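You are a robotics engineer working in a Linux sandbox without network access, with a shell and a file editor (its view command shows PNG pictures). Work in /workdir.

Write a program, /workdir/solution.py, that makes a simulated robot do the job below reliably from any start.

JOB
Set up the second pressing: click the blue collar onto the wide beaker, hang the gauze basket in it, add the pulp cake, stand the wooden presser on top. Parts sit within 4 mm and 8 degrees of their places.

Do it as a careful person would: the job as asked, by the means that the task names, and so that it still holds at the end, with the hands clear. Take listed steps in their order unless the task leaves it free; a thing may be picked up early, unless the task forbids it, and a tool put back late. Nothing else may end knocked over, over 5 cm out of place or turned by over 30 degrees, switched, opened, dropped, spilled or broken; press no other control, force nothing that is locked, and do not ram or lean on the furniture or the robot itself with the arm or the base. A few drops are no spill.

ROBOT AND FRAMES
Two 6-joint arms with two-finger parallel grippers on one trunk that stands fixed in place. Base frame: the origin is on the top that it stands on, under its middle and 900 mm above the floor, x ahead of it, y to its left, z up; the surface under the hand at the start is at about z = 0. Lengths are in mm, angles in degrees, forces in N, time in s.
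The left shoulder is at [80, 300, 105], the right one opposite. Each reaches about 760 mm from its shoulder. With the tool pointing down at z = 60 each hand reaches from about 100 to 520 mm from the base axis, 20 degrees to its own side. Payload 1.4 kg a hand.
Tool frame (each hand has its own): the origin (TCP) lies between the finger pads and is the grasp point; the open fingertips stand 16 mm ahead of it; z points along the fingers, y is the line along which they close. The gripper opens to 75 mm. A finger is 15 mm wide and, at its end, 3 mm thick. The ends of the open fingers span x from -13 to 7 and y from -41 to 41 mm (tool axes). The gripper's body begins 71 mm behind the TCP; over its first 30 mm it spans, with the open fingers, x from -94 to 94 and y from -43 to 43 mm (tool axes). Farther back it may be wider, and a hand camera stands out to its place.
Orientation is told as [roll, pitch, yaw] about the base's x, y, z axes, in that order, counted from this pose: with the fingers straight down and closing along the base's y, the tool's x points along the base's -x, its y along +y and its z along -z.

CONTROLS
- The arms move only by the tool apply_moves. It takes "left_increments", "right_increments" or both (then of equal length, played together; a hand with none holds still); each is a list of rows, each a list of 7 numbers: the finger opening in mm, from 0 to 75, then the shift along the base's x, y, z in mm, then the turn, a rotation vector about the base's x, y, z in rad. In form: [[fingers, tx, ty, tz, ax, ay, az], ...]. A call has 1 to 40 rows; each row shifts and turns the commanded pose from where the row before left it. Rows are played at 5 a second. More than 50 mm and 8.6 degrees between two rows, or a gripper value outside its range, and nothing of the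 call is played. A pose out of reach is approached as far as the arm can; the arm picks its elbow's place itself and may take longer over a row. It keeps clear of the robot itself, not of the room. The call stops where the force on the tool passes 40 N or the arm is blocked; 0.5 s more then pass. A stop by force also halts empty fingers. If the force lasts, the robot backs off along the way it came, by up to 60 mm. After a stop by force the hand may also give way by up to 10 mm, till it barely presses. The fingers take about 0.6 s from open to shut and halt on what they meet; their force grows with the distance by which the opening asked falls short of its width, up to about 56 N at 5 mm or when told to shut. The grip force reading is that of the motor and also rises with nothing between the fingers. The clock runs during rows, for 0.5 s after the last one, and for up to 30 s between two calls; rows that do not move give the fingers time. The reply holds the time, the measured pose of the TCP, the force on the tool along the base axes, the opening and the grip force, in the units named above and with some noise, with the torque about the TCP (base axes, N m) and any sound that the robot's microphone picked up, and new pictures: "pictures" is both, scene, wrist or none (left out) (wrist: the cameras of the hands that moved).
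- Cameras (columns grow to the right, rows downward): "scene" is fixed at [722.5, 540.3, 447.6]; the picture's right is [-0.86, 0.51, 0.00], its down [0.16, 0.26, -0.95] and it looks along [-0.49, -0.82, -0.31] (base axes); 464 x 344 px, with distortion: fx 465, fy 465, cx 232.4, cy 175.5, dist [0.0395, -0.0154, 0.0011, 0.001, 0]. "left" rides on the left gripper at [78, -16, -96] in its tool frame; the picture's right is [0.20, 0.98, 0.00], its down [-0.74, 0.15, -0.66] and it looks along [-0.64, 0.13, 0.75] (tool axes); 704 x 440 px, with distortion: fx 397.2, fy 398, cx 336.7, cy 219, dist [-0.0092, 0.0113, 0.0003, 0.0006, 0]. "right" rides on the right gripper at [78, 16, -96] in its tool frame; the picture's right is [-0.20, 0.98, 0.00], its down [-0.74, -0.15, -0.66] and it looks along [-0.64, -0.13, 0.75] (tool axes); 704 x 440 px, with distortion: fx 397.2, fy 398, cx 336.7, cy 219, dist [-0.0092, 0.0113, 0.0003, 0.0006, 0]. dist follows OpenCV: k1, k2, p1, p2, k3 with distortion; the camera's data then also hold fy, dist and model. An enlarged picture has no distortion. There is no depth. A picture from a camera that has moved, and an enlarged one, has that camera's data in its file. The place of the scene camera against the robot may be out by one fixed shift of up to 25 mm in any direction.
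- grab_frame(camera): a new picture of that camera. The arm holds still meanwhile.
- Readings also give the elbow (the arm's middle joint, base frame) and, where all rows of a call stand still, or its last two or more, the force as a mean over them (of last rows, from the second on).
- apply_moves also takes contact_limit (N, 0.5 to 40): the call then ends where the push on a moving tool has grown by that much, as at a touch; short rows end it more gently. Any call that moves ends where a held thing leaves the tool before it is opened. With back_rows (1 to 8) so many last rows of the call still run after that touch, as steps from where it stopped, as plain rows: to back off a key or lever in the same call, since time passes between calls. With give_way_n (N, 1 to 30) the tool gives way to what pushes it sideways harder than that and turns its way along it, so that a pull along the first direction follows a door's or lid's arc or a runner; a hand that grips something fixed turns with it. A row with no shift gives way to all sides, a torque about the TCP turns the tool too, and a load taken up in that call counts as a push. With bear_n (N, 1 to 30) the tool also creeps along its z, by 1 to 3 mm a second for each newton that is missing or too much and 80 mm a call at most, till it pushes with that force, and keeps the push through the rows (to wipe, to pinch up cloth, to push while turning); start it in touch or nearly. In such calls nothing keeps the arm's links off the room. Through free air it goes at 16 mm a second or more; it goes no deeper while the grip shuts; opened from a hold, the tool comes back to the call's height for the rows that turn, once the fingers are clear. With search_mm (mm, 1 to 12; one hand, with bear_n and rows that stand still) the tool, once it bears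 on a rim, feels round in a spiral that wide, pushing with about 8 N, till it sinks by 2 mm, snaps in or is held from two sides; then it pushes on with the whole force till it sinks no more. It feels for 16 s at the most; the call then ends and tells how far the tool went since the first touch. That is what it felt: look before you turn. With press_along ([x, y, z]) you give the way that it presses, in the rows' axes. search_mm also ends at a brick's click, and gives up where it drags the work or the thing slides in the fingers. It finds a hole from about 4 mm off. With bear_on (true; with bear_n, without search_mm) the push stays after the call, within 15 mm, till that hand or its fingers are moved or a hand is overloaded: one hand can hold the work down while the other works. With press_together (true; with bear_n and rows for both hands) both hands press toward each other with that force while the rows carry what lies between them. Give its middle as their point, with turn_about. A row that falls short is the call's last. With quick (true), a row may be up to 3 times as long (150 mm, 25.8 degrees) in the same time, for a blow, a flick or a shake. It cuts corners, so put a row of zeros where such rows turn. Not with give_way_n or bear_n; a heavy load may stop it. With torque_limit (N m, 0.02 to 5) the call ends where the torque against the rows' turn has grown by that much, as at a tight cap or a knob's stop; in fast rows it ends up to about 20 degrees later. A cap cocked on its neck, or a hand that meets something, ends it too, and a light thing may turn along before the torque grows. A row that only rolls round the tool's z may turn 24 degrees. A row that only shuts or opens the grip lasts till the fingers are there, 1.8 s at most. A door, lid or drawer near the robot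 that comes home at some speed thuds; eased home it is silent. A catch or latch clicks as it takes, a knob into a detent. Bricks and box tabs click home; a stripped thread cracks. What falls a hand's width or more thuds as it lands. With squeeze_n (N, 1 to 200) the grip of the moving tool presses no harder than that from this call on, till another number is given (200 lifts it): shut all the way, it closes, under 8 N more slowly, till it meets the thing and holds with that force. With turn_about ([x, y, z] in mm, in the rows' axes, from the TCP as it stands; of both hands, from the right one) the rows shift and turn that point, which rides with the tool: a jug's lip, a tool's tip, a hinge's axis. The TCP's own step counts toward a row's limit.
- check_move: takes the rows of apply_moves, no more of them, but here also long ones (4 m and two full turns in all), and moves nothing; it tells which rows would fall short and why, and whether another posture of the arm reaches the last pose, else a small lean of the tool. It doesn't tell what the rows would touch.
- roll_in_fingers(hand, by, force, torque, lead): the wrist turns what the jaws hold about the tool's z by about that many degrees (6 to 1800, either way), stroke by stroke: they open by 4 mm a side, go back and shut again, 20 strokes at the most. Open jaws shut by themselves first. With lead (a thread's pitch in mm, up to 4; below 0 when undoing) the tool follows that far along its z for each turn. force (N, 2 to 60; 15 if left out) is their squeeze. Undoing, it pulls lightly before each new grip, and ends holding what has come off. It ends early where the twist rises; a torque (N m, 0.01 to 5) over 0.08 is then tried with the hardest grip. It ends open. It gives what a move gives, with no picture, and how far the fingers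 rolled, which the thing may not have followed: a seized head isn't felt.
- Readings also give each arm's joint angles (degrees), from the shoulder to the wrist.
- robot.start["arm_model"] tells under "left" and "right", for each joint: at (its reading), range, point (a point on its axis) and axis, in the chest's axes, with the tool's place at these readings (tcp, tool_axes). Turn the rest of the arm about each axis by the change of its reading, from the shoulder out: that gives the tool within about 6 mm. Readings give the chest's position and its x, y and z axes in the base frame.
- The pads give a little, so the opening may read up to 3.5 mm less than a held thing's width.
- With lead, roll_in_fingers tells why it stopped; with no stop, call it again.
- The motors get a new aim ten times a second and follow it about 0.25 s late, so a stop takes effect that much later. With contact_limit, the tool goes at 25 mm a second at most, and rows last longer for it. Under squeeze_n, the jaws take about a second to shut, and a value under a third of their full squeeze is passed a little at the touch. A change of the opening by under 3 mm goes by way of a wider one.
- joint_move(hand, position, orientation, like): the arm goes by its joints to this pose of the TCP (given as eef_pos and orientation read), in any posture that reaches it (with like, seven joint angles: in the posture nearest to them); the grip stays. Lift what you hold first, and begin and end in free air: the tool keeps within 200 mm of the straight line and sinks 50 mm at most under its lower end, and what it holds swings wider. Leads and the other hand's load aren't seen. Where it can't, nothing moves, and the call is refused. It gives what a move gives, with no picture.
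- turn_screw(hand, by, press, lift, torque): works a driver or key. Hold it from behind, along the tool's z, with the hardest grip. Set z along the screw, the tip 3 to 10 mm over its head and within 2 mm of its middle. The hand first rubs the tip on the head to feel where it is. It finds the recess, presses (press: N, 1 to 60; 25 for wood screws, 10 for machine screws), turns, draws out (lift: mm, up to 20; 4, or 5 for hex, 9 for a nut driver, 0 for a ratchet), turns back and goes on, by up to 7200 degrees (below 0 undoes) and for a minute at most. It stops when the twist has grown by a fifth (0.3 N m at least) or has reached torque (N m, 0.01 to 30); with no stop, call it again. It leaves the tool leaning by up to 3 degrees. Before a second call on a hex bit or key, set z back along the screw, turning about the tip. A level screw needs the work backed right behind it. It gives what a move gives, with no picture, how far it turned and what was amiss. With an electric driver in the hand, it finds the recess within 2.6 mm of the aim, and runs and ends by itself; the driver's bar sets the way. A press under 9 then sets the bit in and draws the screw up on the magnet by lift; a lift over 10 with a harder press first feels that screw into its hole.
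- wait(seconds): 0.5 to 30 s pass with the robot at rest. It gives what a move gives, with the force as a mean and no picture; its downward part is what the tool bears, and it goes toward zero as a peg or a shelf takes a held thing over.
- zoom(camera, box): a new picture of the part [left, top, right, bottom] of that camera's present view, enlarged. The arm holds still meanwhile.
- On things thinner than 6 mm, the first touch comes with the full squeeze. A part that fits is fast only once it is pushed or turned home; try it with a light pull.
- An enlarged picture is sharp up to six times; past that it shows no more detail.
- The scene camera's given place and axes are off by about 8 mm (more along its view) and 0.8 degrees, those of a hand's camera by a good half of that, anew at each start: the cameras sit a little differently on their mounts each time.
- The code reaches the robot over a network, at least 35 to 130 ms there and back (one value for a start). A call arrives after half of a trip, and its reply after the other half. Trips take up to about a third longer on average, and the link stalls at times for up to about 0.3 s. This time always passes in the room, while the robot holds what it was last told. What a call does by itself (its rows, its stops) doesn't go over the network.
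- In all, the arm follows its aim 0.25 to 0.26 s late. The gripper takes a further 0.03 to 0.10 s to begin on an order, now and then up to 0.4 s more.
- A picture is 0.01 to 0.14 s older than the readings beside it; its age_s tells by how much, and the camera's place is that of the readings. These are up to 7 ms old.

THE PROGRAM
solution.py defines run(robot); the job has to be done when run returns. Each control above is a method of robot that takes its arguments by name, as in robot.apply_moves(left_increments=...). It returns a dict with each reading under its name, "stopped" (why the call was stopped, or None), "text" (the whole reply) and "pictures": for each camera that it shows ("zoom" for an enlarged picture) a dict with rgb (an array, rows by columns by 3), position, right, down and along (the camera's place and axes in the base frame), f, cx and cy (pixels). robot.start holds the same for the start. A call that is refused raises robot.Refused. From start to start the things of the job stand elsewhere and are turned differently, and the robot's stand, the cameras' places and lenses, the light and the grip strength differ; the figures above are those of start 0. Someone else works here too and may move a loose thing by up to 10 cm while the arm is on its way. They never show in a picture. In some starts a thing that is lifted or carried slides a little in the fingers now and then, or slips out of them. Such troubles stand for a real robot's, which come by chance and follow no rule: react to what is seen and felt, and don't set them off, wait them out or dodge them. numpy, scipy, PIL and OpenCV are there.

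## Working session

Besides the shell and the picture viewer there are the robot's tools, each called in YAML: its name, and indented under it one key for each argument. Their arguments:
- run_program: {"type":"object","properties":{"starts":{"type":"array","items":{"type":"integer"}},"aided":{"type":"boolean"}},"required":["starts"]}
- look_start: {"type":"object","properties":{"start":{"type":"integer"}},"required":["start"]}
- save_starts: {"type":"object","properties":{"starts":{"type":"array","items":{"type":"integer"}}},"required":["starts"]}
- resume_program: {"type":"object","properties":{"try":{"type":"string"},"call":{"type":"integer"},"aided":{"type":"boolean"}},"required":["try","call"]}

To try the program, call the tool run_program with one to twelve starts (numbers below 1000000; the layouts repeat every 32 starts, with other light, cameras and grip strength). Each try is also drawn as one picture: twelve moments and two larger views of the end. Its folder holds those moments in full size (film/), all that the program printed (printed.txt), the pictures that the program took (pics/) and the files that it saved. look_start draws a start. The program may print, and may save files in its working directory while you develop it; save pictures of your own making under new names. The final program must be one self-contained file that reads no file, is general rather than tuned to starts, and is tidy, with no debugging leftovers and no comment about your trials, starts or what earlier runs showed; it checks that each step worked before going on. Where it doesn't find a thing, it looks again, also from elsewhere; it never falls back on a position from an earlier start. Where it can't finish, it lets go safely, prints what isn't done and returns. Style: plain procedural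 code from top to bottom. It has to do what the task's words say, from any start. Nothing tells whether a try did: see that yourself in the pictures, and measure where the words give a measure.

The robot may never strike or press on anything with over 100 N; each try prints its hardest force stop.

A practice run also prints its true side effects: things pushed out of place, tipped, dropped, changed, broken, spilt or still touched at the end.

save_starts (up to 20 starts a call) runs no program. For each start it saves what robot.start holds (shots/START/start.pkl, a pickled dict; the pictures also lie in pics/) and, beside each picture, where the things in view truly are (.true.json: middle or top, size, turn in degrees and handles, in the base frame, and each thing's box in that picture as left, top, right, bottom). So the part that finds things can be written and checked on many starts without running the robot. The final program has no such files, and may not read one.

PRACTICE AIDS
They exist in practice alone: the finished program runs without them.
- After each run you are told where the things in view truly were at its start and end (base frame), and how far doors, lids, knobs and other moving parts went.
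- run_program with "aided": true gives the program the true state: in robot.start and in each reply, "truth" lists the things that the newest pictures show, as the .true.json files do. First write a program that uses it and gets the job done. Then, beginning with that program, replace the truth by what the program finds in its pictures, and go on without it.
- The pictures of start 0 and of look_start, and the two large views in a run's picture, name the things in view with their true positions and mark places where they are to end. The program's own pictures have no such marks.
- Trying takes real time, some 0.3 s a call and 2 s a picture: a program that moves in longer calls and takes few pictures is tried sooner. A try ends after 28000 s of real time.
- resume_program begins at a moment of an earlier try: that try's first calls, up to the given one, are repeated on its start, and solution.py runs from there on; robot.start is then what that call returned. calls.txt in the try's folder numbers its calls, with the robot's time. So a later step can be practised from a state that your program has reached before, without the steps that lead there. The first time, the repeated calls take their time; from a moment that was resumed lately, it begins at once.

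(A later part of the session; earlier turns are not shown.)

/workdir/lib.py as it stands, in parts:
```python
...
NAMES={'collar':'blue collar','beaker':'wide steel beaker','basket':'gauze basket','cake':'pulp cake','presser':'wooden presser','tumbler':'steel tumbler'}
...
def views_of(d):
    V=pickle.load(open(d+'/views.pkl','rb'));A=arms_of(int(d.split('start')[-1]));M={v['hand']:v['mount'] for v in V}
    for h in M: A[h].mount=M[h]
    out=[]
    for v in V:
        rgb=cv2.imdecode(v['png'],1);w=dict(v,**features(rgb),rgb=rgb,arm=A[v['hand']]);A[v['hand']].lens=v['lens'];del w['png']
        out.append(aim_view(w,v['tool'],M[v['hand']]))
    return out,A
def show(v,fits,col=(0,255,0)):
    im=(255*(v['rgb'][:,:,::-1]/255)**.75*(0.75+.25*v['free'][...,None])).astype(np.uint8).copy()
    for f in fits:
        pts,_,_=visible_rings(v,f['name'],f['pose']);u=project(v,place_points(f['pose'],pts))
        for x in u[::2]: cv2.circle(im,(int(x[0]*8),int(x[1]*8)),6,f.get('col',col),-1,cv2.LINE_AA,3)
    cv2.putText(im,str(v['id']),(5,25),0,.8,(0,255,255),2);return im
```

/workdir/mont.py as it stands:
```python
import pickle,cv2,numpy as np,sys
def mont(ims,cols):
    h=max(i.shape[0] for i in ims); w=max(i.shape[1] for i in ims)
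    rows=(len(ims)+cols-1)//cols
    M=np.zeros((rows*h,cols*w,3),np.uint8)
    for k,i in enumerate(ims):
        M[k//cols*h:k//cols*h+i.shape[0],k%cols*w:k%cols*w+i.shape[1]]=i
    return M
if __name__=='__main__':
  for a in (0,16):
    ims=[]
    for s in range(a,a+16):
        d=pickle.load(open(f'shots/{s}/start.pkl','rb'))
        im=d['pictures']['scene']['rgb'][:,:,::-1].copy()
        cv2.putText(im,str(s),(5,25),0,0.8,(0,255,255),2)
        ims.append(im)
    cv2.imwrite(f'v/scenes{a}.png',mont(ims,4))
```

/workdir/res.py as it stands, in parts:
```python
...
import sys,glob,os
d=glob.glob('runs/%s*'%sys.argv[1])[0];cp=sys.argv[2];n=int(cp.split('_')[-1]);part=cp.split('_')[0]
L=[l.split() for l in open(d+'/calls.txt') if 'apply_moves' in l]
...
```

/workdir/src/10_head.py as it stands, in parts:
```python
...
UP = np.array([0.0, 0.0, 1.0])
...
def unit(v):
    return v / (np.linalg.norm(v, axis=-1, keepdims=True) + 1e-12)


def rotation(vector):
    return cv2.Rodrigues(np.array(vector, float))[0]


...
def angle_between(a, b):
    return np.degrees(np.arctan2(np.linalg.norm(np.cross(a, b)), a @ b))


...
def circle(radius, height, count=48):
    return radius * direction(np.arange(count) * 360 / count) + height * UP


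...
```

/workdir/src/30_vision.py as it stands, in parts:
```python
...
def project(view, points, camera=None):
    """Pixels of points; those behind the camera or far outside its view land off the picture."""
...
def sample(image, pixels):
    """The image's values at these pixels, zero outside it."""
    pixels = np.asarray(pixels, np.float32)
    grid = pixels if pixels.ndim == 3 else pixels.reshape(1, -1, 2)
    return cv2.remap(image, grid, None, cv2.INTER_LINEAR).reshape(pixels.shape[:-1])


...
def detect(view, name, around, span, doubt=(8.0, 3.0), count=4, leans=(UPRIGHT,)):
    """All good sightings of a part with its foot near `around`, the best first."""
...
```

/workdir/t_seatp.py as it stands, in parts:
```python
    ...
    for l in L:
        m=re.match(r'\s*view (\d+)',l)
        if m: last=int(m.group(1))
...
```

run_program:
  starts: [233,232,235,236,237,239]
  aided: true

```text
start 233: the program ran to its end; ended at 667 s after 257 calls; force stops 0; side effects: none; picture: runs/049_start233/film.png
truly, at the start (base frame, mm): wide steel beaker middle [228.0, -185.0, 40.0], turned -90.0 degrees; gauze basket middle [211.0, -354.0, 30.0], turned -94.0 degrees; pulp cake middle [383.0, -283.0, 15.0], turned -88.0 degrees; wooden presser middle [345.0, -155.0, 39.0], turned -90.0 degrees; blue collar middle [135.0, -9.0, 8.0], turned 93.0 degrees; steel saucer middle [383.0, -283.0, 4.0], turned -88.0 degrees; square bowl middle [341.0, 217.0, 32.0], turned -78.0 degrees; steel tumbler middle [344.0, -387.0, 53.0], turned -90.0 degrees; mixer speed dial middle [524.0, -256.0, 89.0], turned to -0.0 degrees (shut 0.0, open 105.0); square plate middle [296.0, 256.0, 8.0], turned -85.0 degrees; teaspoon middle [500.0, 365.0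, 7.0], turned -6.0 degrees; mixer cord middle [497.0, -423.0, 18.0]; chilli paste bowl middle [235.0, 197.0, 18.0], turned -90.0 degrees; mixer grinder middle [628.0, -302.0, 100.0], turned -132.0 degrees; mixer coupler middle [628.0, -302.0, 184.0], turned to -0.0 degrees (shut 0.0, open 360.0); coconut pulp middle [511.0, 60.0, 67.0]
truly, at the end (base frame, mm): wide steel beaker middle [228.0, -185.0, 40.0], turned -90.0 degrees; gauze basket middle [224.0, -221.0, 75.0], turned -95.0 degrees; pulp cake middle [383.0, -283.0, 15.0], turned -88.0 degrees; blue collar middle [199.0, -169.0, 78.0], turned 151.0 degrees; steel tumbler middle [344.0, -387.0, 53.0], turned -90.0 degrees; square bowl middle [341.0, 217.0, 32.0], turned -78.0 degrees; square plate middle [296.0, 256.0, 8.0], turned -85.0 degrees; chilli paste bowl middle [235.0, 197.0, 18.0], turned -90.0 degrees; steel saucer middle [383.0, -283.0, 4.0], turned -88.0 degrees; mixer speed dial middle [524.0, -256.0, 89.0], turned to -0.0 degrees (shut 0.0, open 105.0); peeled garlic clove middle [210.0, -528.0, 8.0]; garlic bowl middle [220.0, -530.0, 12.0], turned -90.0 degrees; peeled garlic clove middle [230.0, -531.0, 8.0]; mixer cord middle [497.0, -423.0, 18.0]; mixer coupler middle [628.0, -302.0, 184.0], turned to -0.0 degrees (shut 0.0, open 360.0); teaspoon middle [500.0, 365.0, 7.0], turned -6.0 degrees
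truly, parts that move: mixer speed dial turns from 0 (shut) to 105 (open) degrees: -0 at the start, -0 to -0 on the way, -0 at the end; mixer coupler turns from 0 (shut) to 360 (open) degrees: -0 at the start, -0 to -0 on the way, -0 at the end; kitchen scale tare button slides from 0 (shut) to 2 (open) mm: -0 at the start, -0 to -0 on the way, -0 at the end; mixer reset button slides from 0 (shut) to 3 (open) mm: -0 at the start, -0 to -0 on the way, -0 at the end

start 232: the program ran to its end; ended at 383 s after 121 calls; force stops 0; side effects: none; picture: runs/049_start232/film.png
truly, at the start (base frame, mm): wide steel beaker middle [228.0, 15.0, 40.0], turned -90.0 degrees; gauze basket middle [182.0, -175.0, 30.0], turned -105.0 degrees; pulp cake middle [372.0, -66.0, 15.0], turned -100.0 degrees; wooden presser middle [345.0, 45.0, 39.0], turned -90.0 degrees; blue collar middle [230.0, 189.0, 8.0], turned -164.0 degrees; strainer middle [446.0, 206.0, 76.0], turned -140.0 degrees; coconut pulp middle [511.0, 259.0, 67.0]; steel tumbler middle [344.0, -187.0, 53.0], turned -90.0 degrees; steel pot middle [513.0, 261.0, 50.0], turned -90.0 degrees; mixer cord middle [497.0, -223.0, 18.0]; square bowl middle [341.0, 417.0, 32.0], turned -78.0 degrees; kitchen scale tare button middle [545.0, -364.0, 19.0], slid to -0.0 (shut 0.0, open 2.0); garlic bowl middle [220.0, -330.0, 12.0], turned -90.0 degrees; chilli paste bowl middle [235.0, 397.0, 18.0], turned -90.0 degrees; square plate middle [296.0, 456.0, 8.0], turned -85.0 degrees; steel saucer middle [372.0, -66.0, 4.0], turned -100.0 degrees
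truly, at the end (base frame, mm): wide steel beaker middle [228.0, 15.0, 40.0], turned -90.0 degrees; gauze basket middle [181.0, -177.0, 30.0], turned -105.0 degrees; pulp cake middle [372.0, -66.0, 15.0], turned -100.0 degrees; wooden presser middle [345.0, 45.0, 39.0], turned -90.0 degrees; blue collar middle [132.0, -73.0, 37.0], turned 166.0 degrees; garlic bowl middle [220.0, -330.0, 12.0], turned -90.0 degrees; steel tumbler middle [344.0, -187.0, 53.0], turned -90.0 degrees; chilli paste bowl middle [235.0, 397.0, 18.0], turned -90.0 degrees; square bowl middle [341.0, 417.0, 32.0], turned -78.0 degrees; strainer middle [446.0, 206.0, 76.0], turned -140.0 degrees; square plate middle [296.0, 456.0, 8.0], turned -85.0 degrees; coconut pulp middle [511.0, 259.0, 67.0]; steel pot middle [513.0, 261.0, 50.0], turned -90.0 degrees; mixer cord middle [497.0, -223.0, 18.0]; steel saucer middle [372.0, -66.0, 4.0], turned -100.0 degrees; kitchen scale tare button middle [545.0, -364.0, 19.0], slid to -0.0 (shut 0.0, open 2.0)
truly, parts that move: kitchen scale tare button slides from 0 (shut) to 2 (open) mm: -0 at the start, -0 to -0 on the way, -0 at the end; mixer reset button slides from 0 (shut) to 3 (open) mm: -0 at the start, -0 to -0 on the way, -0 at the end; mixer speed dial turns from 0 (shut) to 105 (open) degrees: -0 at the start, -0 to -0 on the way, -0 at the end; socket switch turns from -8 (shut) to 8 (open) degrees: 8 at the start, 8 to 8 on the way, 8 at the end; mixer coupler turns from 0 (shut) to 360 (open) degrees: -0 at the start, -0 to -0 on the way, -0 at the end

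start 235: the program ran to its end; ended at 382 s after 121 calls; force stops 0; side effects: none; picture: runs/049_start235/film.png
truly, at the start (base frame, mm): wide steel beaker middle [228.0, 115.0, 40.0], turned -90.0 degrees; gauze basket middle [163.0, -118.0, 30.0], turned -178.0 degrees; pulp cake middle [388.0, 56.0, 15.0], turned -94.0 degrees; wooden presser middle [165.0, -6.0, 39.0], turned 153.0 degrees; blue collar middle [250.0, 301.0, 8.0], turned 5.0 degrees; strainer middle [445.0, 308.0, 76.0], turned -141.0 degrees; coconut pulp middle [510.0, 360.0, 67.0]; steel pot middle [513.0, 361.0, 50.0], turned -90.0 degrees; kitchen scale tare button middle [545.0, -264.0, 19.0], slid to -0.0 (shut 0.0, open 2.0); peeled garlic clove middle [230.0, -231.0, 8.0]; garlic bowl middle [220.0, -230.0, 12.0], turned -90.0 degrees; mixer cord middle [497.0, -123.0, 18.0]; steel tumbler middle [344.0, -87.0, 53.0], turned -90.0 degrees; peeled garlic clove middle [210.0, -228.0, 8.0]; kitchen scale middle [600.0, -350.0, 9.0], turned 180.0 degrees; square bowl middle [341.0, 517.0, 32.0], turned -78.0 degrees
truly, at the end (base frame, mm): wide steel beaker middle [228.0, 115.0, 40.0], turned -90.0 degrees; gauze basket middle [163.0, -118.0, 30.0], turned -178.0 degrees; pulp cake middle [388.0, 56.0, 15.0], turned -94.0 degrees; wooden presser middle [165.0, -6.0, 39.0], turned 153.0 degrees; blue collar middle [312.0, 100.0, 42.0], turned 43.0 degrees; mixer plug middle [260.0, -473.0, 210.0], turned -180.0 degrees; socket switch middle [182.0, -480.0, 209.0], turned to 8.0 degrees (shut -8.0, open 8.0); peeled garlic clove middle [230.0, -231.0, 8.0]; garlic bowl middle [220.0, -230.0, 12.0], turned -90.0 degrees; peeled garlic clove middle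 [210.0, -228.0, 8.0]; strainer middle [445.0, 308.0, 76.0], turned -141.0 degrees; steel tumbler middle [344.0, -87.0, 53.0], turned -90.0 degrees; coconut pulp middle [510.0, 360.0, 67.0]; steel pot middle [513.0, 361.0, 50.0], turned -90.0 degrees; square plate middle [296.0, 556.0, 8.0], turned -85.0 degrees; steel saucer middle [388.0, 56.0, 4.0], turned -94.0 degrees
truly, parts that move: kitchen scale tare button slides from 0 (shut) to 2 (open) mm: -0 at the start, -0 to -0 on the way, -0 at the end; socket switch turns from -8 (shut) to 8 (open) degrees: 8 at the start, 8 to 8 on the way, 8 at the end; top right counter unit drawer slides from 0 (shut) to 475 (open) mm: 0 at the start, 0 to 0 on the way, 0 at the end; mixer speed dial turns from 0 (shut) to 105 (open) degrees: -0 at the start, -0 to -0 on the way, -0 at the end; mixer reset button slides from 0 (shut) to 3 (open) mm: -0 at the start, -0 to -0 on the way, -0 at the end; mixer coupler turns from 0 (shut) to 360 (open) degrees: -0 at the start, -0 to -0 on the way, -0 at the end

start 236: the program ran to its end; ended at 729 s after 260 calls; force stops 0; side effects: none; picture: runs/049_start236/film.png
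truly, at the start (base frame, mm): wide steel beaker middle [175.0, -61.0, 40.0], turned 94.0 degrees; gauze basket middle [190.0, -246.0, 30.0], turned -91.0 degrees; pulp cake middle [367.0, -183.0, 15.0], turned -96.0 degrees; wooden presser middle [345.0, -55.0, 39.0], turned -90.0 degrees; blue collar middle [168.0, 128.0, 8.0], turned 171.0 degrees; steel tumbler middle [344.0, -287.0, 53.0], turned -90.0 degrees; square bowl middle [341.0, 317.0, 32.0], turned -78.0 degrees; mixer cord middle [497.0, -323.0, 18.0]; square plate middle [296.0, 356.0, 8.0], turned -85.0 degrees; steel saucer middle [367.0, -183.0, 4.0], turned -96.0 degrees; strainer middle [447.0, 106.0, 76.0], turned -139.0 degrees; coconut pulp middle [511.0, 160.0, 67.0]; chilli paste bowl middle [235.0, 297.0, 18.0], turned -90.0 degrees; steel pot middle [513.0, 161.0, 50.0], turned -90.0 degrees; mixer speed dial middle [524.0, -156.0, 89.0], turned to -0.0 degrees (shut 0.0, open 105.0); teaspoon middle [500.0, 465.0, 7.0], turned -6.0 degrees
truly, at the end (base frame, mm): wide steel beaker middle [175.0, -61.0, 40.0], turned 94.0 degrees; gauze basket middle [165.0, -91.0, 104.0], turned -113.0 degrees; pulp cake middle [367.0, -183.0, 15.0], turned -96.0 degrees; wooden presser middle [345.0, -55.0, 39.0], turned -90.0 degrees; blue collar middle [149.0, -80.0, 78.0], turned -144.0 degrees; steel tumbler middle [344.0, -287.0, 53.0], turned -90.0 degrees; chilli paste bowl middle [235.0, 297.0, 18.0], turned -90.0 degrees; square bowl middle [341.0, 317.0, 32.0], turned -78.0 degrees; square plate middle [296.0, 356.0, 8.0], turned -85.0 degrees; peeled garlic clove middle [230.0, -431.0, 8.0]; garlic bowl middle [220.0, -430.0, 12.0], turned -90.0 degrees; peeled garlic clove middle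 [210.0, -428.0, 8.0]; steel saucer middle [367.0, -183.0, 4.0], turned -96.0 degrees; strainer middle [447.0, 106.0, 76.0], turned -139.0 degrees; mixer cord middle [497.0, -323.0, 18.0]; mixer speed dial middle [524.0, -156.0, 89.0], turned to -0.0 degrees (shut 0.0, open 105.0)
truly, parts that move: mixer speed dial turns from 0 (shut) to 105 (open) degrees: -0 at the start, -0 to -0 on the way, -0 at the end; mixer reset button slides from 0 (shut) to 3 (open) mm: -0 at the start, -0 to -0 on the way, -0 at the end; kitchen scale tare button slides from 0 (shut) to 2 (open) mm: -0 at the start, -0 to -0 on the way, -0 at the end; mixer coupler turns from 0 (shut) to 360 (open) degrees: -0 at the start, -0 to -0 on the way, -0 at the end; socket switch turns from -8 (shut) to 8 (open) degrees: 8 at the start, 8 to 8 on the way, 8 at the end

start 237: the program ran to its end; ended at 669 s after 243 calls; force stops 0; side effects: none; picture: runs/049_start237/film.png
truly, at the start (base frame, mm): wide steel beaker middle [163.0, 11.0, 40.0], turned -104.0 degrees; gauze basket middle [151.0, -146.0, 30.0], turned 166.0 degrees; pulp cake middle [350.0, -67.0, 15.0], turned -56.0 degrees; wooden presser middle [345.0, 45.0, 39.0], turned -90.0 degrees; blue collar middle [252.0, 203.0, 8.0], turned -106.0 degrees; strainer middle [446.0, 206.0, 76.0], turned -140.0 degrees; coconut pulp middle [511.0, 258.0, 67.0]; steel tumbler middle [344.0, -187.0, 53.0], turned -90.0 degrees; steel pot middle [513.0, 261.0, 50.0], turned -90.0 degrees; mixer cord middle [497.0, -223.0, 18.0]; square bowl middle [341.0, 417.0, 32.0], turned -78.0 degrees; kitchen scale tare button middle [545.0, -364.0, 19.0], slid to -0.0 (shut 0.0, open 2.0); garlic bowl middle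 [220.0, -330.0, 12.0], turned -90.0 degrees; chilli paste bowl middle [235.0, 397.0, 18.0], turned -90.0 degrees; square plate middle [296.0, 456.0, 8.0], turned -85.0 degrees; steel saucer middle [350.0, -67.0, 4.0], turned -56.0 degrees
truly, at the end (base frame, mm): wide steel beaker middle [163.0, 11.0, 40.0], turned -103.0 degrees; gauze basket middle [174.0, 44.0, 75.0], turned 71.0 degrees; pulp cake middle [350.0, -67.0, 15.0], turned -56.0 degrees; wooden presser middle [345.0, 45.0, 39.0], turned -90.0 degrees; blue collar middle [148.0, 40.0, 78.0], turned 118.0 degrees; garlic bowl middle [220.0, -330.0, 12.0], turned -90.0 degrees; chilli paste bowl middle [235.0, 397.0, 18.0], turned -90.0 degrees; steel tumbler middle [344.0, -187.0, 53.0], turned -90.0 degrees; square bowl middle [341.0, 417.0, 32.0], turned -78.0 degrees; mixer plug middle [260.0, -573.0, 210.0], turned -180.0 degrees; strainer middle [446.0, 206.0, 76.0], turned -140.0 degrees; square plate middle [296.0, 456.0, 8.0], turned -85.0 degrees; coconut pulp middle [511.0, 258.0, 67.0]; steel pot middle [513.0, 261.0, 50.0], turned -90.0 degrees; mixer cord middle [497.0, -223.0, 18.0]; steel saucer middle [350.0, -67.0, 4.0], turned -56.0 degrees
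truly, parts that move: kitchen scale tare button slides from 0 (shut) to 2 (open) mm: -0 at the start, -0 to -0 on the way, -0 at the end; mixer speed dial turns from 0 (shut) to 105 (open) degrees: -0 at the start, -0 to -0 on the way, -0 at the end; mixer coupler turns from 0 (shut) to 360 (open) degrees: -0 at the start, -0 to -0 on the way, -0 at the end; top right counter unit drawer slides from 0 (shut) to 475 (open) mm: 0 at the start, 0 to 0 on the way, 0 at the end; mixer reset button slides from 0 (shut) to 3 (open) mm: -0 at the start, -0 to -0 on the way, -0 at the end; socket switch turns from -8 (shut) to 8 (open) degrees: 8 at the start, 8 to 8 on the way, 8 at the end

start 239: the program ran to its end; ended at 735 s after 257 calls; force stops 0; side effects: none; picture: runs/049_start239/film.png
truly, at the start (base frame, mm): wide steel beaker middle [228.0, 15.0, 40.0], turned -90.0 degrees; gauze basket middle [118.0, -148.0, 30.0], turned -39.0 degrees; pulp cake middle [372.0, -74.0, 15.0], turned -94.0 degrees; wooden presser middle [345.0, 45.0, 39.0], turned -90.0 degrees; blue collar middle [302.0, 183.0, 8.0], turned 180.0 degrees; strainer middle [447.0, 206.0, 76.0], turned -139.0 degrees; coconut pulp middle [513.0, 259.0, 67.0]; steel tumbler middle [344.0, -187.0, 53.0], turned -90.0 degrees; steel pot middle [513.0, 261.0, 50.0], turned -90.0 degrees; mixer cord middle [497.0, -223.0, 18.0]; square bowl middle [341.0, 417.0, 32.0], turned -78.0 degrees; kitchen scale tare button middle [545.0, -364.0, 19.0], slid to -0.0 (shut 0.0, open 2.0); garlic bowl middle [220.0, -330.0, 12.0], turned -90.0 degrees; chilli paste bowl middle [235.0, 397.0, 18.0], turned -90.0 degrees; square plate middle [296.0, 456.0, 8.0], turned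 -85.0 degrees; steel saucer middle [372.0, -74.0, 4.0], turned -94.0 degrees
truly, at the end (base frame, mm): wide steel beaker middle [228.0, 15.0, 40.0], turned -90.0 degrees; gauze basket middle [208.0, -15.0, 94.0], turned -129.0 degrees; pulp cake middle [372.0, -74.0, 15.0], turned -94.0 degrees; wooden presser middle [345.0, 45.0, 39.0], turned -90.0 degrees; blue collar middle [223.0, 47.0, 78.0], turned 98.0 degrees; garlic bowl middle [220.0, -330.0, 12.0], turned -90.0 degrees; steel tumbler middle [344.0, -187.0, 53.0], turned -90.0 degrees; chilli paste bowl middle [235.0, 397.0, 18.0], turned -90.0 degrees; mixer plug middle [260.0, -573.0, 210.0], turned -180.0 degrees; square bowl middle [342.0, 420.0, 32.0], turned -70.0 degrees; strainer middle [447.0, 206.0, 76.0], turned -139.0 degrees; square plate middle [296.0, 456.0, 8.0], turned -85.0 degrees; coconut pulp middle [513.0, 259.0, 67.0]; steel pot middle [513.0, 261.0, 50.0], turned -90.0 degrees; mixer cord middle [497.0, -223.0, 18.0]; steel saucer middle [372.0, -74.0, 4.0], turned -94.0 degrees
truly, parts that move: kitchen scale tare button slides from 0 (shut) to 2 (open) mm: -0 at the start, -0 to -0 on the way, -0 at the end; mixer reset button slides from 0 (shut) to 3 (open) mm: -0 at the start, -0 to -0 on the way, -0 at the end; socket switch turns from -8 (shut) to 8 (open) degrees: 8 at the start, 8 to 8 on the way, 8 at the end; mixer speed dial turns from 0 (shut) to 105 (open) degrees: -0 at the start, -0 to -0 on the way, -0 at the end; mixer coupler turns from 0 (shut) to 360 (open) degrees: -0 at the start, -0 to -0 on the way, -0 at the end
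```

```bash
cd /workdir; for d in runs/049*; do echo == $d; grep -E "DROP|DEAD|CRASH|again|SEAT|plan (left|right)|DIP|END|LOWER" $d/printed.txt | sed 's/^ *//' | cut -c1-130 | grep -v "test drop"; done
```

```text
== runs/049_start232
plan left cost 7.2 side 1.0 pitch 0.0 pick_yaw 0.0 put_yaw -45.0
DROP collar off 34 at [132.0, -73.0, 37.0] tilt 147 rel [-64.5 -95.9 -94. ]
SEAT collar None true [-64.5 -95.9 -94. ] 147
SEAT collar None true [-64.5 -95.9 -94. ] 147
SEAT collar None true [-64.5 -95.9 -94. ] 147
DEAD the collar is nowhere to be seen
END collar [-64.5 -95.9 -94. ] t147; basket [ 26.7 -61.8  49. ] t0; cake [181.8  76.7  -2. ] t0; presser [154.8 187.7 -30. ] t0;
== runs/049_start233
plan right cost 6.8 side -1.0 pitch 0.0 pick_yaw 30.0 put_yaw 30.0
DROP collar off 19 at [211.0, -163.0, 87.0] tilt 12 rel [-17.  -10.5 -11. ]
SEAT collar [-15.3 -10.2   6.1  -8.7  -5.3] true [-17.  -10.5 -11. ] 12
SEAT collar [-14.6 -14.4   4.7  -8.2  -4.9] true [-17.  -10.5 -11. ] 12
SEAT collar [-13.9 -11.2   6.2  -9.2  -4.7] true [-17.  -10.5 -11. ] 12
plan right cost 3.8 side 1.0 pitch 15.0 pick_yaw -45.0 put_yaw 15.0
LOWER collar True rel [-0.6  0.2  0. ] est [-0.9  1.2 -0.2]
SEAT collar [0.1 2.  1.6 0.5 0.6] true [-0.6  0.2  0. ] 0
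plan right cost 15.0 side -1.0 pitch 8.0 pick_yaw 60.0 put_yaw 30.0
DROP basket off 11 at [201.0, -209.0, 86.0] tilt 30 rel [ -2.2   1.7 -32. ]
SEAT basket None true [ -2.2   1.7 -32. ] 30
SEAT basket [ 10.9   1.   26.3 -27.5  -2. ] true [ -2.2   1.7 -32. ] 30
SEAT basket [ 11.    1.2  26.7 -27.3  -2.2] true [ -2.2   1.7 -32. ] 30
plan right cost 4.3 side 1.0 pitch 15.0 pick_yaw -45.0 put_yaw 15.0
DROP basket off 24 at [233.0, -221.0, 83.0] tilt 30 rel [ -1.2  -1.4 -35. ]
SEAT basket [  2.   10.3  26.5  -4.7 -27.1] true [ -1.2  -1.4 -35. ] 30
SEAT basket [  2.   10.7  26.5  -4.6 -27.8] true [ -1.2  -1.4 -35. ] 30
SEAT basket [  2.1   9.8  26.   -4.6 -26.4] true [ -1.2  -1.4 -35. ] 30
plan right cost 2.0 side 1.0 pitch 8.0 pick_yaw 15.0 put_yaw 15.0
DROP basket off 17 at [209.0, -240.0, 115.0] tilt 0 rel [-19.7 -19.8  40. ]
SEAT basket None true [-19.7 -19.8  40. ] 0
SEAT basket [-20.3 -19.5  38.9   1.4  -0.2] true [-19.7 -19.8  40. ] 0
SEAT basket None true [-19.7 -19.8  40. ] 0
plan right cost 0.1 side 1.0 pitch 15.0 pick_yaw 45.0 put_yaw 30.0
DROP basket off 20 at [225.0, -222.0, 89.0] tilt 28 rel [  3.7  -2.3 -23. ]
SEAT basket None true [  3.7  -2.3 -23. ] 28
SEAT basket None true [  3.7  -2.3 -23. ] 28
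SEAT basket [ -6.5   6.1  25.2  18.3 -17.5] true [  3.7  -2.3 -23. ] 28
plan right cost 0.1 side 1.0 pitch 15.0 pick_yaw 30.0 put_yaw 30.0
LOWER basket True rel [-0.3 -0.9 -1. ] est [-0.6  1.  -0.7]
SEAT basket None true [-0.3 -0.9  0. ] 0
SEAT basket [ 0.7 -2.5 -1.3 -2.9  2.7] true [-0.3 -0.9  0. ] 0
END collar [-0.6  0.2  0. ] t0; basket [-0.3 -0.9  0. ] t0; cake [155.9 -97.4 -47. ] t0; presser [117.9  30.6 -75. ] t0;
== runs/049_start235
plan left cost 22.5 side 1.0 pitch 0.0 pick_yaw -45.0 put_yaw -30.0
DROP collar off 30 at [312.0, 100.0, 42.0] tilt 50 rel [  60.2  -37.2 -107. ]
SEAT collar None true [  60.2  -37.2 -107. ] 50
SEAT collar None true [  60.2  -37.2 -107. ] 50
SEAT collar None true [  60.2  -37.2 -107. ] 50
DEAD the collar is nowhere to be seen
END collar [  60.2  -37.2 -107. ] t50; basket [ -89.8 -194.6   62. ] t0; cake [189.5 172.8  -2. ] t0; presser [-33.5 110.8 -30. ] 
== runs/049_start236
plan left cost 4.0 side 1.0 pitch 8.0 pick_yaw -90.0 put_yaw -45.0
DROP collar off 20 at [168.0, -70.0, 88.0] tilt 0 rel [18.6 11.  10. ]
SEAT collar [18.9 12.   9.7  0.4  0.3] true [18.6 11.  10. ] 0
SEAT collar [18.4 10.6  9.8  0.9  0.6] true [18.6 11.  10. ] 0
SEAT collar [17.5 10.8  8.9  0.7  0. ] true [18.6 11.  10. ] 0
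plan right cost 0.1 side -1.0 pitch 15.0 pick_yaw 45.0 put_yaw 45.0
LOWER collar True rel [0.3 0.1 0. ] est [ 0.6 -1.2  0.6]
SEAT collar [ 1.3 -0.7  1.6  0.3  0.2] true [0.3 0.1 0. ] 0
plan right cost 13.9 side -1.0 pitch 0.0 pick_yaw 60.0 put_yaw 60.0
DROP basket off 38 at [171.0, -97.0, 82.0] tilt 29 rel [ -1.2  -0.7 -32. ]
SEAT basket None true [ -1.2  -0.7 -32. ] 29
SEAT basket [  2.5   9.7  25.5  -5.9 -26.2] true [ -1.2  -0.7 -32. ] 29
SEAT basket [  2.1   9.8  26.1  -5.2 -26. ] true [ -1.2  -0.7 -32. ] 29
plan right cost 1.9 side 1.0 pitch 8.0 pick_yaw 30.0 put_yaw 45.0
DROP basket off 19 at [180.0, -97.0, 82.0] tilt 28 rel [ -1.5  -1.1 -31. ]
SEAT basket [  0.1  10.1  26.    0.3 -26.8] true [ -1.5  -1.1 -31. ] 28
SEAT basket [  0.1   9.   23.    0.3 -25.5] true [ -1.5  -1.1 -31. ] 28
SEAT basket [ -0.1   9.4  24.6   1.  -25.6] true [ -1.5  -1.1 -31. ] 28
plan right cost 1.6 side -1.0 pitch 8.0 pick_yaw 90.0 put_yaw 75.0
DROP basket off 22 at [157.0, -118.0, 115.0] tilt 0 rel [ -9.1 -22.8  40. ]
SEAT basket None true [ -9.1 -22.8  40. ] 0
SEAT basket None true [ -9.1 -22.8  40. ] 0
SEAT basket None true [ -9.1 -22.8  40. ] 0
plan right 8.01 z [ -1.3   7.8 -56.4] y -170.84 [ 64.  -16.5 128.8  55.5  86.3 -34.5]
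plan right 4.45 z [ -2.5  14.5 -55.1] y -170.37 [ 57.5 -17.8 129.7  51.2  80.9 -40.8]
DEAD the basket is nowhere to be seen
END collar [0.3 0.1 0. ] t0; basket [3.6 2.6 3. ] t17; cake [ 188.1 -124.7  -50. ] t0; presser [166.1   3.3 -78. ] t0;
== runs/049_start237
plan left cost 7.6 side 1.0 pitch 0.0 pick_yaw -15.0 put_yaw -45.0
DROP collar off 36 at [96.0, -9.0, 46.0] tilt 60 rel [ -54.8   10.1 -111. ]
SEAT collar None true [ -54.8   10.1 -111. ] 60
SEAT collar None true [ -54.8   10.1 -111. ] 60
SEAT collar None true [ -54.8   10.1 -111. ] 60
plan right cost 213.3 side -1.0 pitch 30.0 pick_yaw 165.0 put_yaw 45.0
DIP 120.59 71.41 125.0
LOWER collar False rel [-0.8 -0.2  0. ] est [ 3.6  3.5 -1.1]
LOWER collar True rel [0.3 0.3 0. ] est [-2.4 -1.3  1.2]
SEAT collar [-2.2 -1.4  1.3  1.3  0.3] true [0.3 0.3 0. ] 0
plan right cost 5.4 side -1.0 pitch 15.0 pick_yaw 105.0 put_yaw 15.0
DROP basket off 18 at [184.0, 55.0, 115.0] tilt 0 rel [12.2  9.3 40. ]
SEAT basket [12.5  9.3 37.1  0.3  1. ] true [12.2  9.3 40. ] 0
SEAT basket [  9.7  15.2 -12.7   2.8  -2.4] true [12.2  9.3 40. ] 0
SEAT basket None true [12.2  9.3 40. ] 0
plan left cost 1.9 side 1.0 pitch 15.0 pick_yaw -75.0 put_yaw -75.0
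Trying the basket again: the basket isn't under the hand.
SEAT basket [-0.3 -0.7 -1.8 -0.2  1.5] true [-0.8 -0.9  0. ] 0
plan left 117.9 z [ 10.1 -10.8 -55.1] y 43.17 [ 76.4 -10.  123.8  50.2  96.7  31.4]
DEAD the basket is nowhere to be seen
END collar [0.3 0.3 0. ] t0; basket [-0.8 -0.9  0. ] t0; cake [187.6 -77.4 -47. ] t0; presser [182.6  34.6 -75. ] t0;
== runs/049_start239
plan left cost 13.0 side 1.0 pitch 0.0 pick_yaw 60.0 put_yaw -30.0
Trying the collar again: the collar isn't under the hand.
plan left cost 15.8 side 1.0 pitch 0.0 pick_yaw 60.0 put_yaw 15.0
DROP collar off 39 at [208.0, 79.0, 46.0] tilt 62 rel [  10.3   52.4 -112. ]
SEAT collar None true [  10.3   52.4 -112. ] 62
SEAT collar None true [  10.3   52.4 -112. ] 62
SEAT collar [  5.6  46.1 -12.2   8.2  49.9] true [  10.3   52.4 -112. ] 62
plan left cost 148.3 side -1.0 pitch 0.0 pick_yaw -30.0 put_yaw -75.0
DIP 123.77 102.39 125.0
LOWER collar True rel [-0.5 -0.2  0. ] est [-1.3  1.8  1.1]
SEAT collar [-2.  -0.5  3.1  1.5  0.8] true [-0.5 -0.2  0. ] 0
plan right cost 6.9 side -1.0 pitch 22.0 pick_yaw 165.0 put_yaw 60.0
Trying the basket again: stopped in row 10 (right hand): the held thing left the tool; the commanded pose is now the measured one.
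plan right cost 9.7 side 1.0 pitch 30.0 pick_yaw 165.0 put_yaw 90.0
DROP basket off 16 at [211.0, -10.0, 109.0] tilt 22 rel [6.3 2.4 1. ]
SEAT basket None true [6.3 2.4 1. ] 22
SEAT basket None true [6.3 2.4 1. ] 22
SEAT basket None true [6.3 2.4 1. ] 22
plan left 5.01 z [ 14.7  -0.5 -55.1] y 88.25 [ 67.8   5.  110.1  57.6  99.4  68.4]
plan left 8.37 z [ 13.4  -6.1 -55.1] y 65.71 [32.6 28.8 79.3 56.  88.2 11. ]
DEAD the basket is nowhere to be seen
END collar [-0.5 -0.2  0. ] t0; basket [ 2.8 -2.2  2. ] t18; cake [141.7 -86.6 -49. ] t0; presser [114.7  32.4 -77. ] t0;
```

```bash
cd /workdir && cat > t_lean3.py <<'E'
exec(open('lib.py').read())
import re
from mont import mont
T=[]
for d in sorted(glob.glob('runs/%s*'%sys.argv[1])):
    V,A=views_of(d);L=open(d+'/printed.txt').read().splitlines();vid=None
    for l in L:
        m=re.match(r'\s*view (\d+)',l)
        if m: vid=int(m.group(1))
        m=re.match(r'\s*SEAT (\w+) None',l)
        if m: T.append((d[-3:],[v for v in V if v['id']==vid][0],m.group(1)))
ims=[]
for s,v,name in T:
    im=cv2.resize(show(v,[]),None,fx=.42,fy=.42,interpolation=cv2.INTER_AREA);cv2.putText(im,s+' '+str(v['truth'][NAMES[name]]['tilt']),(100,15),0,.5,(0,255,255),1);ims.append(im)
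cv2.imwrite('v/a.png',mont(ims,5))
E
python3 t_lean3.py 049
```

```text
(no output)
```

View /workdir/v/a.png

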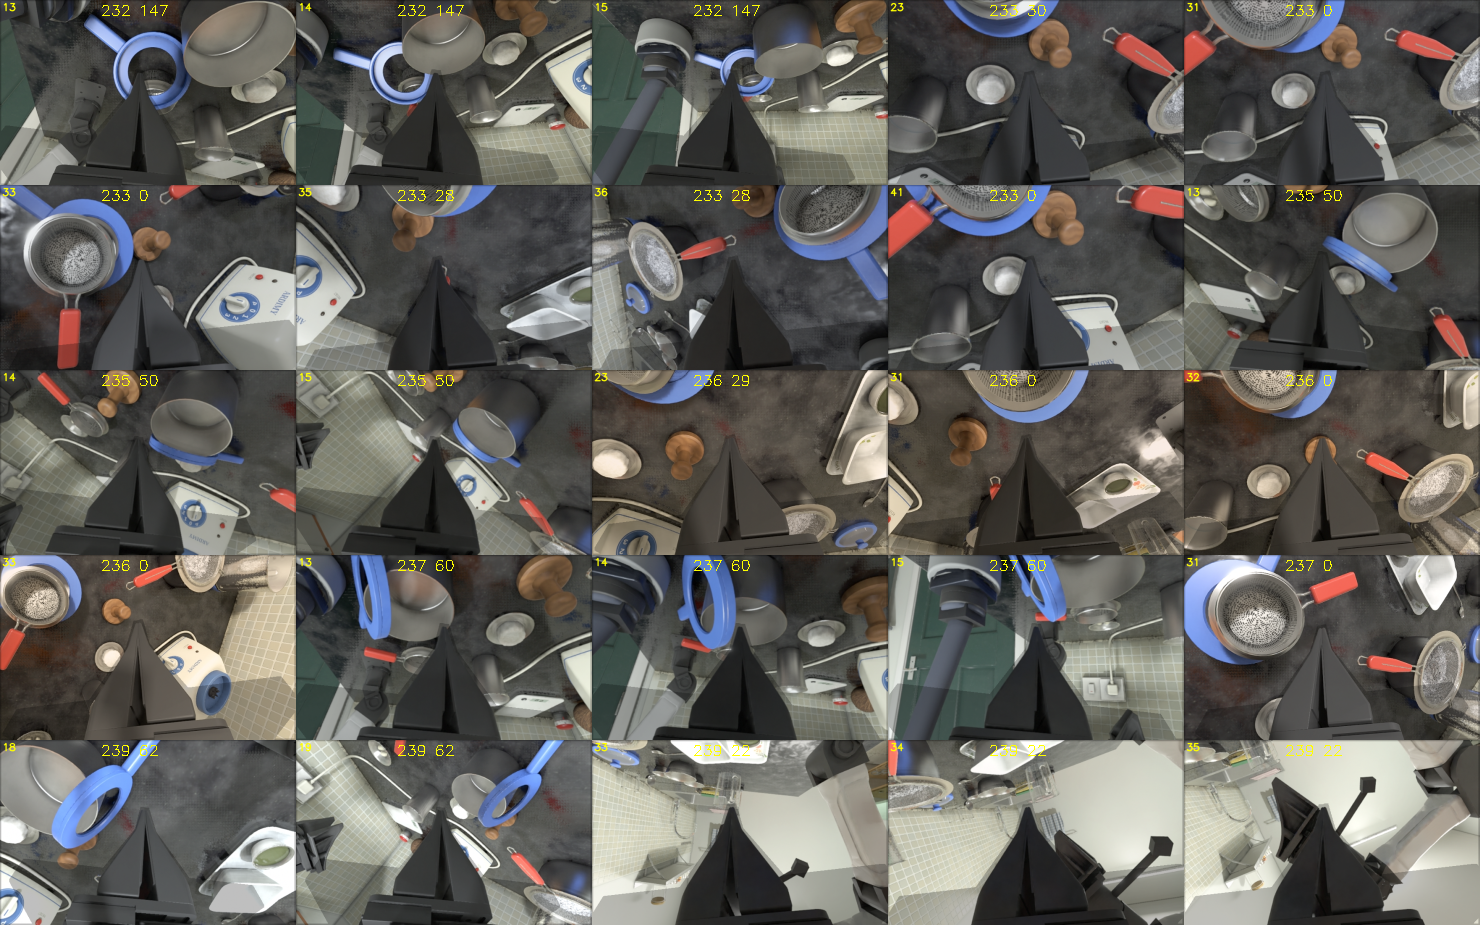

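```bash
cd /workdir && cat > t_lean4.py <<'E'
exec(open('lib.py').read())
import re,os
def leans(step,top):
    t=np.arange(-(top//step),top//step+1)*step
    return [rotation(np.radians([x,y,0])) for x in t for y in t if np.hypot(x,y)<=top+2]
def cases(run):
    T=[]
    for d in sorted(glob.glob('runs/%s*'%run)):
        V,A=views_of(d);V={v['id']:v for v in V};L=open(d+'/printed.txt').read().splitlines();name=None
        for l in L:
            m=re.match(r'\s*DROP (\w+)',l)
            if m: name=m.group(1)
            if re.match(r'\s*(H |> put)',l): name=None
            m=re.match(r'\s*view (\d+)',l)
            if m and name:
                v=V[int(m.group(1))];t=v['truth'][NAMES[name]];b=np.array(v['truth']['wide steel beaker']['centre'])*[1,1,0]
                c=np.array(t['centre']);on=t['foot_top_z'][0]>5
                if t['tilt']>90 or (t['tilt']<5 and t['foot_top_z'][0]<50): continue
                mid=b+(c-b)*([.3,.3,1] if name=='basket' else [.8,.8,1])
                vis=sample(v['free'],project(v,mid+circle(35,20*(name=='basket'),24))).mean()
                if vis>.7: T.append((d[-3:],v,name,t,b,on))
    return T
if __name__=='__main__':
  T=cases(sys.argv[1]);k=int(sys.argv[2]);T=T[k::2]
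  for s,v,name,t,b,on in T:
    c=np.array(t['centre']);around=b+(55 if name=='basket' else 70)*UP if on else np.r_[(b+unit((c-b)*[1,1,0])*35)[:2],0]
    o=[]
    for step,lifts in [(8,(0,)),(8,(25,)),(8,(50,)),(11,(0,)),(11,(25,)),(11,(50,))]:
        t0=time.time();F=[f for z in lifts for f in detect(v,name,around+z*UP,90,(12,10),16,leans(step,66))]
        F=sorted(F,key=lambda f:-f['score'])
        o.append('%.2f h%d t%2.0f z%3.0f'%(F[0]['score'],F[0]['handle'],angle_between(F[0]['pose'][1][:,2],UP),F[0]['pose'][0][2]) if F else '-'.center(16))
    print(s,v['id'],name[:3],'t%2d'%t['tilt'],'|',' | '.join(o),'%.0fs'%(time.time()-t0),flush=True)
E
export OMP_NUM_THREADS=1; (timeout 560 python3 t_lean4.py 049 0 > l0.txt &  timeout 560 python3 t_lean4.py 049 1 > l1.txt; wait); cat l0.txt l1.txt | sort
```

```text
(no output)
```

```bash
cd /workdir; export OMP_NUM_THREADS=1; timeout 200 python3 - <<'E'
exec(open('t_lean4.py').read().split("if __name__")[0])
t0=time.time();T=cases('049');print(len(T),time.time()-t0)
for s,v,name,t,b,on in T: print(s,v['id'],name,t['tilt'],on,end='; ')
E
```

```text
0 11.176445722579956
```

```bash
cd /workdir && sed -i "s/(H |> put)/(> put)/" t_lean4.py && export OMP_NUM_THREADS=1; (timeout 570 python3 t_lean4.py 049 0 > l0.txt &  timeout 570 python3 t_lean4.py 049 1 > l1.txt; wait); cat l0.txt l1.txt | sort
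```

```text
(no output)
```

```bash
cd /workdir && grep -n -A6 "DROP basket off 11" runs/049_start233/printed.txt | cut -c1-170; python3 - <<'E'
exec(open('lib.py').read())
V,A=views_of('runs/049_start233')
v=[v for v in V if v['id']==24][0]
print(v['truth']['gauze basket'])
E
```

```text
115:  DROP basket off 11 at [201.0, -209.0, 86.0] tilt 30 rel [ -2.2   1.7 -32. ]
116-Trying the basket again: test drop.
117-          H 106 rel [ -2.2   1.7 -32. ] t 241.2 z 208 inhand [ 62.4  47.1 114.1] tilt 30 open 0.0
118-  > in_place basket t 446
119-      view 23 call 108 tcp [ 300.7 -202.   178.7] open 0.0 F [-3.3, -0.1, -2.1] 0.2 basket [ 225.2 -183.    13. ] t30
120-        fit basket seen 0.27 sup 0.81 [ 207.5 -185.3   45.9] tilt [ 40.2 -13.3] moved [-1.6  0.5  2.9] err [-17.7  -2.3  32.9]
121-        fit basket seen 0.24 sup 0.91 [ 204.7 -184.6   58.1] tilt [ 38.9 -10.8] moved [-2.5  0.5 -0.4] err [-20.5  -1.6  45.1]
{'name': 'gauze basket', 'centre': [201.0, -209.0, 86.0], 'size': [165.0, 94.0, 59.0], 'yaw': -133.0, 'tilt': 30, 'foot_top_z': [13.0, 158.0]}
```

```bash
cd /workdir && python3 - <<'E'
exec(open('lib.py').read())
V,A=views_of('runs/049_start233')
v=[v for v in V if v['id']==24][0]
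t=v['truth']['gauze basket'];b=np.array(v['truth']['wide steel beaker']['centre'])*[1,1,0];c=np.array(t['centre'])
mid=b+(c-b)*[.3,.3,1];print(mid,project(v,mid[None]),sample(v['free'],project(v,mid+circle(35,20,24))))
E
grep -c "" runs/049_start233/printed.txt; sed -n 8,20p t_lean4.py
```

```text
[ 219.9 -192.2   86. ] [[191.7 121.7]] [1. 1. 1. 1. 1. 1. 1. 1. 1. 1. 1. 1. 1. 1. 1. 1. 1. 1. 1. 1. 1. 1. 1. 1.]
2899
    for d in sorted(glob.glob('runs/%s*'%run)):
        V,A=views_of(d);V={v['id']:v for v in V};L=open(d+'/printed.txt').read().splitlines();name=None
        for l in L:
            m=re.match(r'\s*DROP (\w+)',l)
            if m: name=m.group(1)
            if re.match(r'\s*(> put)',l): name=None
            m=re.match(r'\s*view (\d+)',l)
            if m and name:
                v=V[int(m.group(1))];t=v['truth'][NAMES[name]];b=np.array(v['truth']['wide steel beaker']['centre'])*[1,1,0]
                c=np.array(t['centre']);on=t['foot_top_z'][0]>5
                if t['tilt']>90 or (t['tilt']<5 and t['foot_top_z'][0]<50): continue
                mid=b+(c-b)*([.3,.3,1] if name=='basket' else [.8,.8,1])
                vis=sample(v['free'],project(v,mid+circle(35,20*(name=='basket'),24))).mean()
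```

```bash
cd /workdir && sed -n 21,24p t_lean4.py; cat l0.txt | head -3; python3 t_lean4.py 049_start233 0 2>&1 | head -5
```

```text
                if vis>.7: T.append((d[-3:],v,name,t,b,on))
    return T
if __name__=='__main__':
  T=cases(sys.argv[1]);k=int(sys.argv[2]);T=T[k::2]
233 13 col t12 | 0.92 h1 t10 z 76 | 0.92 h1 t10 z 76 |        -         | 0.90 h1 t11 z 76 | 0.90 h1 t11 z 76 |        -         5s
233 15 col t12 | 0.98 h1 t11 z 76 | 0.94 h1 t10 z 76 |        -         | 0.97 h1 t11 z 76 | 0.96 h1 t10 z 77 |        -         8s
233 24 bas t30 | 1.13 h1 t29 z 72 | 1.12 h1 t29 z 72 |        -         | 1.13 h1 t29 z 72 | 0.61 h0 t46 z 81 |        -         12s
233 26 bas t30 | 0.82 h1 t29 z 71 | 0.85 h1 t29 z 73 |        -         |        -         | 0.94 h1 t29 z 74 |        -         9s
233 28 bas t30 | 1.03 h1 t29 z 71 | 1.02 h1 t29 z 72 |        -         | 1.04 h1 t29 z 71 | 1.02 h1 t29 z 72 |        -         10s
```

```bash
cd /workdir && export OMP_NUM_THREADS=1; (for s in 233 235; do python3 t_lean4.py 049_start$s 0;python3 t_lean4.py 049_start$s 1; done > l0.txt 2>&1 &  for s in 236 237 239; do python3 t_lean4.py 049_start$s 0;python3 t_lean4.py 049_start$s 1; done > l1.txt 2>&1; wait); cat l0.txt l1.txt | sort
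```

```text
Still running in the background as job /tmp/bash_jobs.1000/0684c6682512 (pid 26472).
```

```bash
cd /workdir; cat l0.txt l1.txt | sort; ps aux | grep t_lean | head -3
```

```text
233 13 col t12 | 0.92 h1 t10 z 76 | 0.92 h1 t10 z 76 |        -         | 0.90 h1 t11 z 76 | 0.90 h1 t11 z 76 |        -         7s
233 14 col t12 | 1.03 h1 t10 z 75 | 1.04 h1 t10 z 75 |        -         | 1.04 h1 t10 z 75 | 1.05 h1 t10 z 75 |        -         9s
233 15 col t12 | 0.98 h1 t11 z 76 | 0.94 h1 t10 z 76 |        -         | 0.97 h1 t11 z 76 | 0.96 h1 t10 z 77 |        -         7s
233 16 col t12 | 0.74 h0 t11 z 77 | 0.70 h0 t11 z 77 |        -         | 0.69 h0 t11 z 77 | 0.69 h0 t11 z 77 |        -         12s
233 24 bas t30 | 1.13 h1 t29 z 72 | 1.12 h1 t29 z 72 |        -         | 1.13 h1 t29 z 72 | 0.61 h0 t46 z 81 |        -         11s
233 25 bas t30 | 1.06 h1 t29 z 72 | 0.78 h1 t26 z 97 | 0.79 h1 t26 z 97 | 1.07 h1 t29 z 72 | 0.77 h1 t26 z 97 | 0.79 h1 t26 z 97 11s
233 26 bas t30 | 0.82 h1 t29 z 71 | 0.85 h1 t29 z 73 |        -         |        -         | 0.94 h1 t29 z 74 |        -         10s
233 27 bas t30 | 1.04 h1 t29 z 71 | 1.04 h1 t29 z 71 | 0.51 h0 t18 z 90 | 0.98 h1 t29 z 71 | 0.99 h1 t28 z 71 |        -         13s
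233 28 bas t30 | 1.03 h1 t29 z 71 | 1.02 h1 t29 z 72 |        -         | 1.04 h1 t29 z 71 | 1.02 h1 t29 z 72 |        -         11s
233 29 bas t30 | 1.01 h1 t28 z 71 | 1.02 h1 t28 z 71 | 1.02 h1 t28 z 71 | 1.01 h1 t28 z 71 | 1.02 h1 t28 z 71 | 1.02 h1 t28 z 71 12s
233 30 bas t30 |        -         | 0.89 h1 t29 z 72 |        -         | 0.98 h1 t30 z 72 |        -         |        -         10s
233 32 bas t 0 | 0.73 h1 t28 z 76 | 0.98 h1 t 1 z 84 | 0.71 h1 t 3 z101 | 0.74 h1 t13 z 67 | 0.97 h1 t 1 z 84 | 0.71 h1 t 3 z101 12s
233 33 bas t 0 | 0.82 h1 t 3 z 56 |        -         |        -         | 0.79 h1 t17 z 70 | 0.77 h1 t19 z 85 | 0.71 h1 t23 z 88 12s
233 37 bas t28 | 1.14 h1 t26 z 73 | 1.13 h1 t26 z 73 | 0.55 h0 t21 z 97 | 1.14 h1 t26 z 73 | 1.13 h1 t26 z 73 | 0.54 h0 t21 z 97 11s
236 13 col t 0 | 1.14 h1 t 0 z 80 | 1.13 h1 t 0 z 80 |        -         | 1.14 h1 t 0 z 80 | 1.12 h1 t 0 z 80 |        -         7s
236 14 col t 0 | 1.10 h1 t 1 z 80 | 1.10 h1 t 1 z 80 |        -         | 1.10 h1 t 1 z 80 | 1.10 h1 t 1 z 80 |        -         9s
236 15 col t 0 | 1.13 h1 t 1 z 79 | 1.13 h1 t 1 z 79 |        -         | 1.13 h1 t 1 z 79 | 1.13 h1 t 1 z 79 |        -         8s
236 24 bas t29 | 1.11 h1 t28 z 71 | 1.09 h1 t28 z 72 | 1.09 h1 t28 z 72 | 1.09 h1 t28 z 71 | 1.10 h1 t28 z 72 | 1.10 h1 t28 z 72 10s
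236 25 bas t29 | 1.08 h1 t28 z 72 | 1.08 h1 t28 z 72 | 1.08 h1 t28 z 73 | 1.09 h1 t27 z 72 | 1.09 h1 t28 z 73 | 1.08 h1 t28 z 73 9s
236 26 bas t29 |        -         | 1.01 h1 t29 z 74 |        -         | 1.01 h1 t29 z 74 | 1.01 h1 t29 z 74 |        -         13s
236 27 bas t28 | 1.02 h1 t28 z 71 | 1.03 h1 t28 z 71 | 0.72 h1 t32 z 96 | 0.99 h1 t28 z 71 | 1.03 h1 t28 z 71 | 0.71 h1 t31 z 92 11s
236 28 bas t28 | 1.07 h1 t26 z 70 | 1.05 h1 t27 z 71 | 1.04 h1 t27 z 71 | 1.07 h1 t26 z 70 | 1.05 h1 t27 z 71 | 1.04 h1 t27 z 71 8s
236 29 bas t28 | 0.97 h1 t26 z 71 | 0.97 h1 t27 z 71 | 0.97 h1 t27 z 71 | 0.95 h1 t26 z 71 | 0.98 h1 t27 z 71 | 0.95 h1 t26 z 71 11s
236 30 bas t28 | 0.66 h0 t30 z 72 | 0.83 h0 t29 z 73 | 0.48 h0 t38 z 78 | 0.64 h0 t30 z 72 | 0.65 h0 t30 z 72 | 0.51 h0 t37 z 77 12s
236 33 bas t 0 | 0.85 h1 t17 z 81 | 1.03 h1 t 1 z 84 | 0.87 h1 t18 z 83 | 0.76 h1 t26 z 85 | 1.03 h1 t 1 z 84 | 1.03 h1 t 1 z 84 6s
236 37 bas t17 | 1.15 h1 t18 z 66 | 0.91 h1 t17 z 67 |        -         | 1.15 h1 t18 z 66 | 1.15 h1 t18 z 66 |        -         10s
236 43 bas t17 | 1.04 h1 t18 z 67 | 1.03 h1 t18 z 67 | 0.83 h1 t18 z103 | 1.03 h1 t18 z 67 | 1.03 h1 t19 z 67 | 0.81 h1 t18 z103 9s
236 52 bas t17 | 0.97 h1 t17 z 65 | 0.98 h1 t17 z 65 |        -         | 0.96 h1 t17 z 65 | 0.78 h1 t20 z 69 |        -         12s
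236 59 bas t17 | 0.96 h0 t18 z 66 | 0.96 h0 t18 z 66 | 0.56 h0 t21 z105 | 0.97 h0 t18 z 66 | 0.97 h0 t18 z 66 | 0.57 h0 t21 z105 12s
agent    26809  0.0  0.0   4320  2660 ?        S    04:36   0:00 grep t_lean
```

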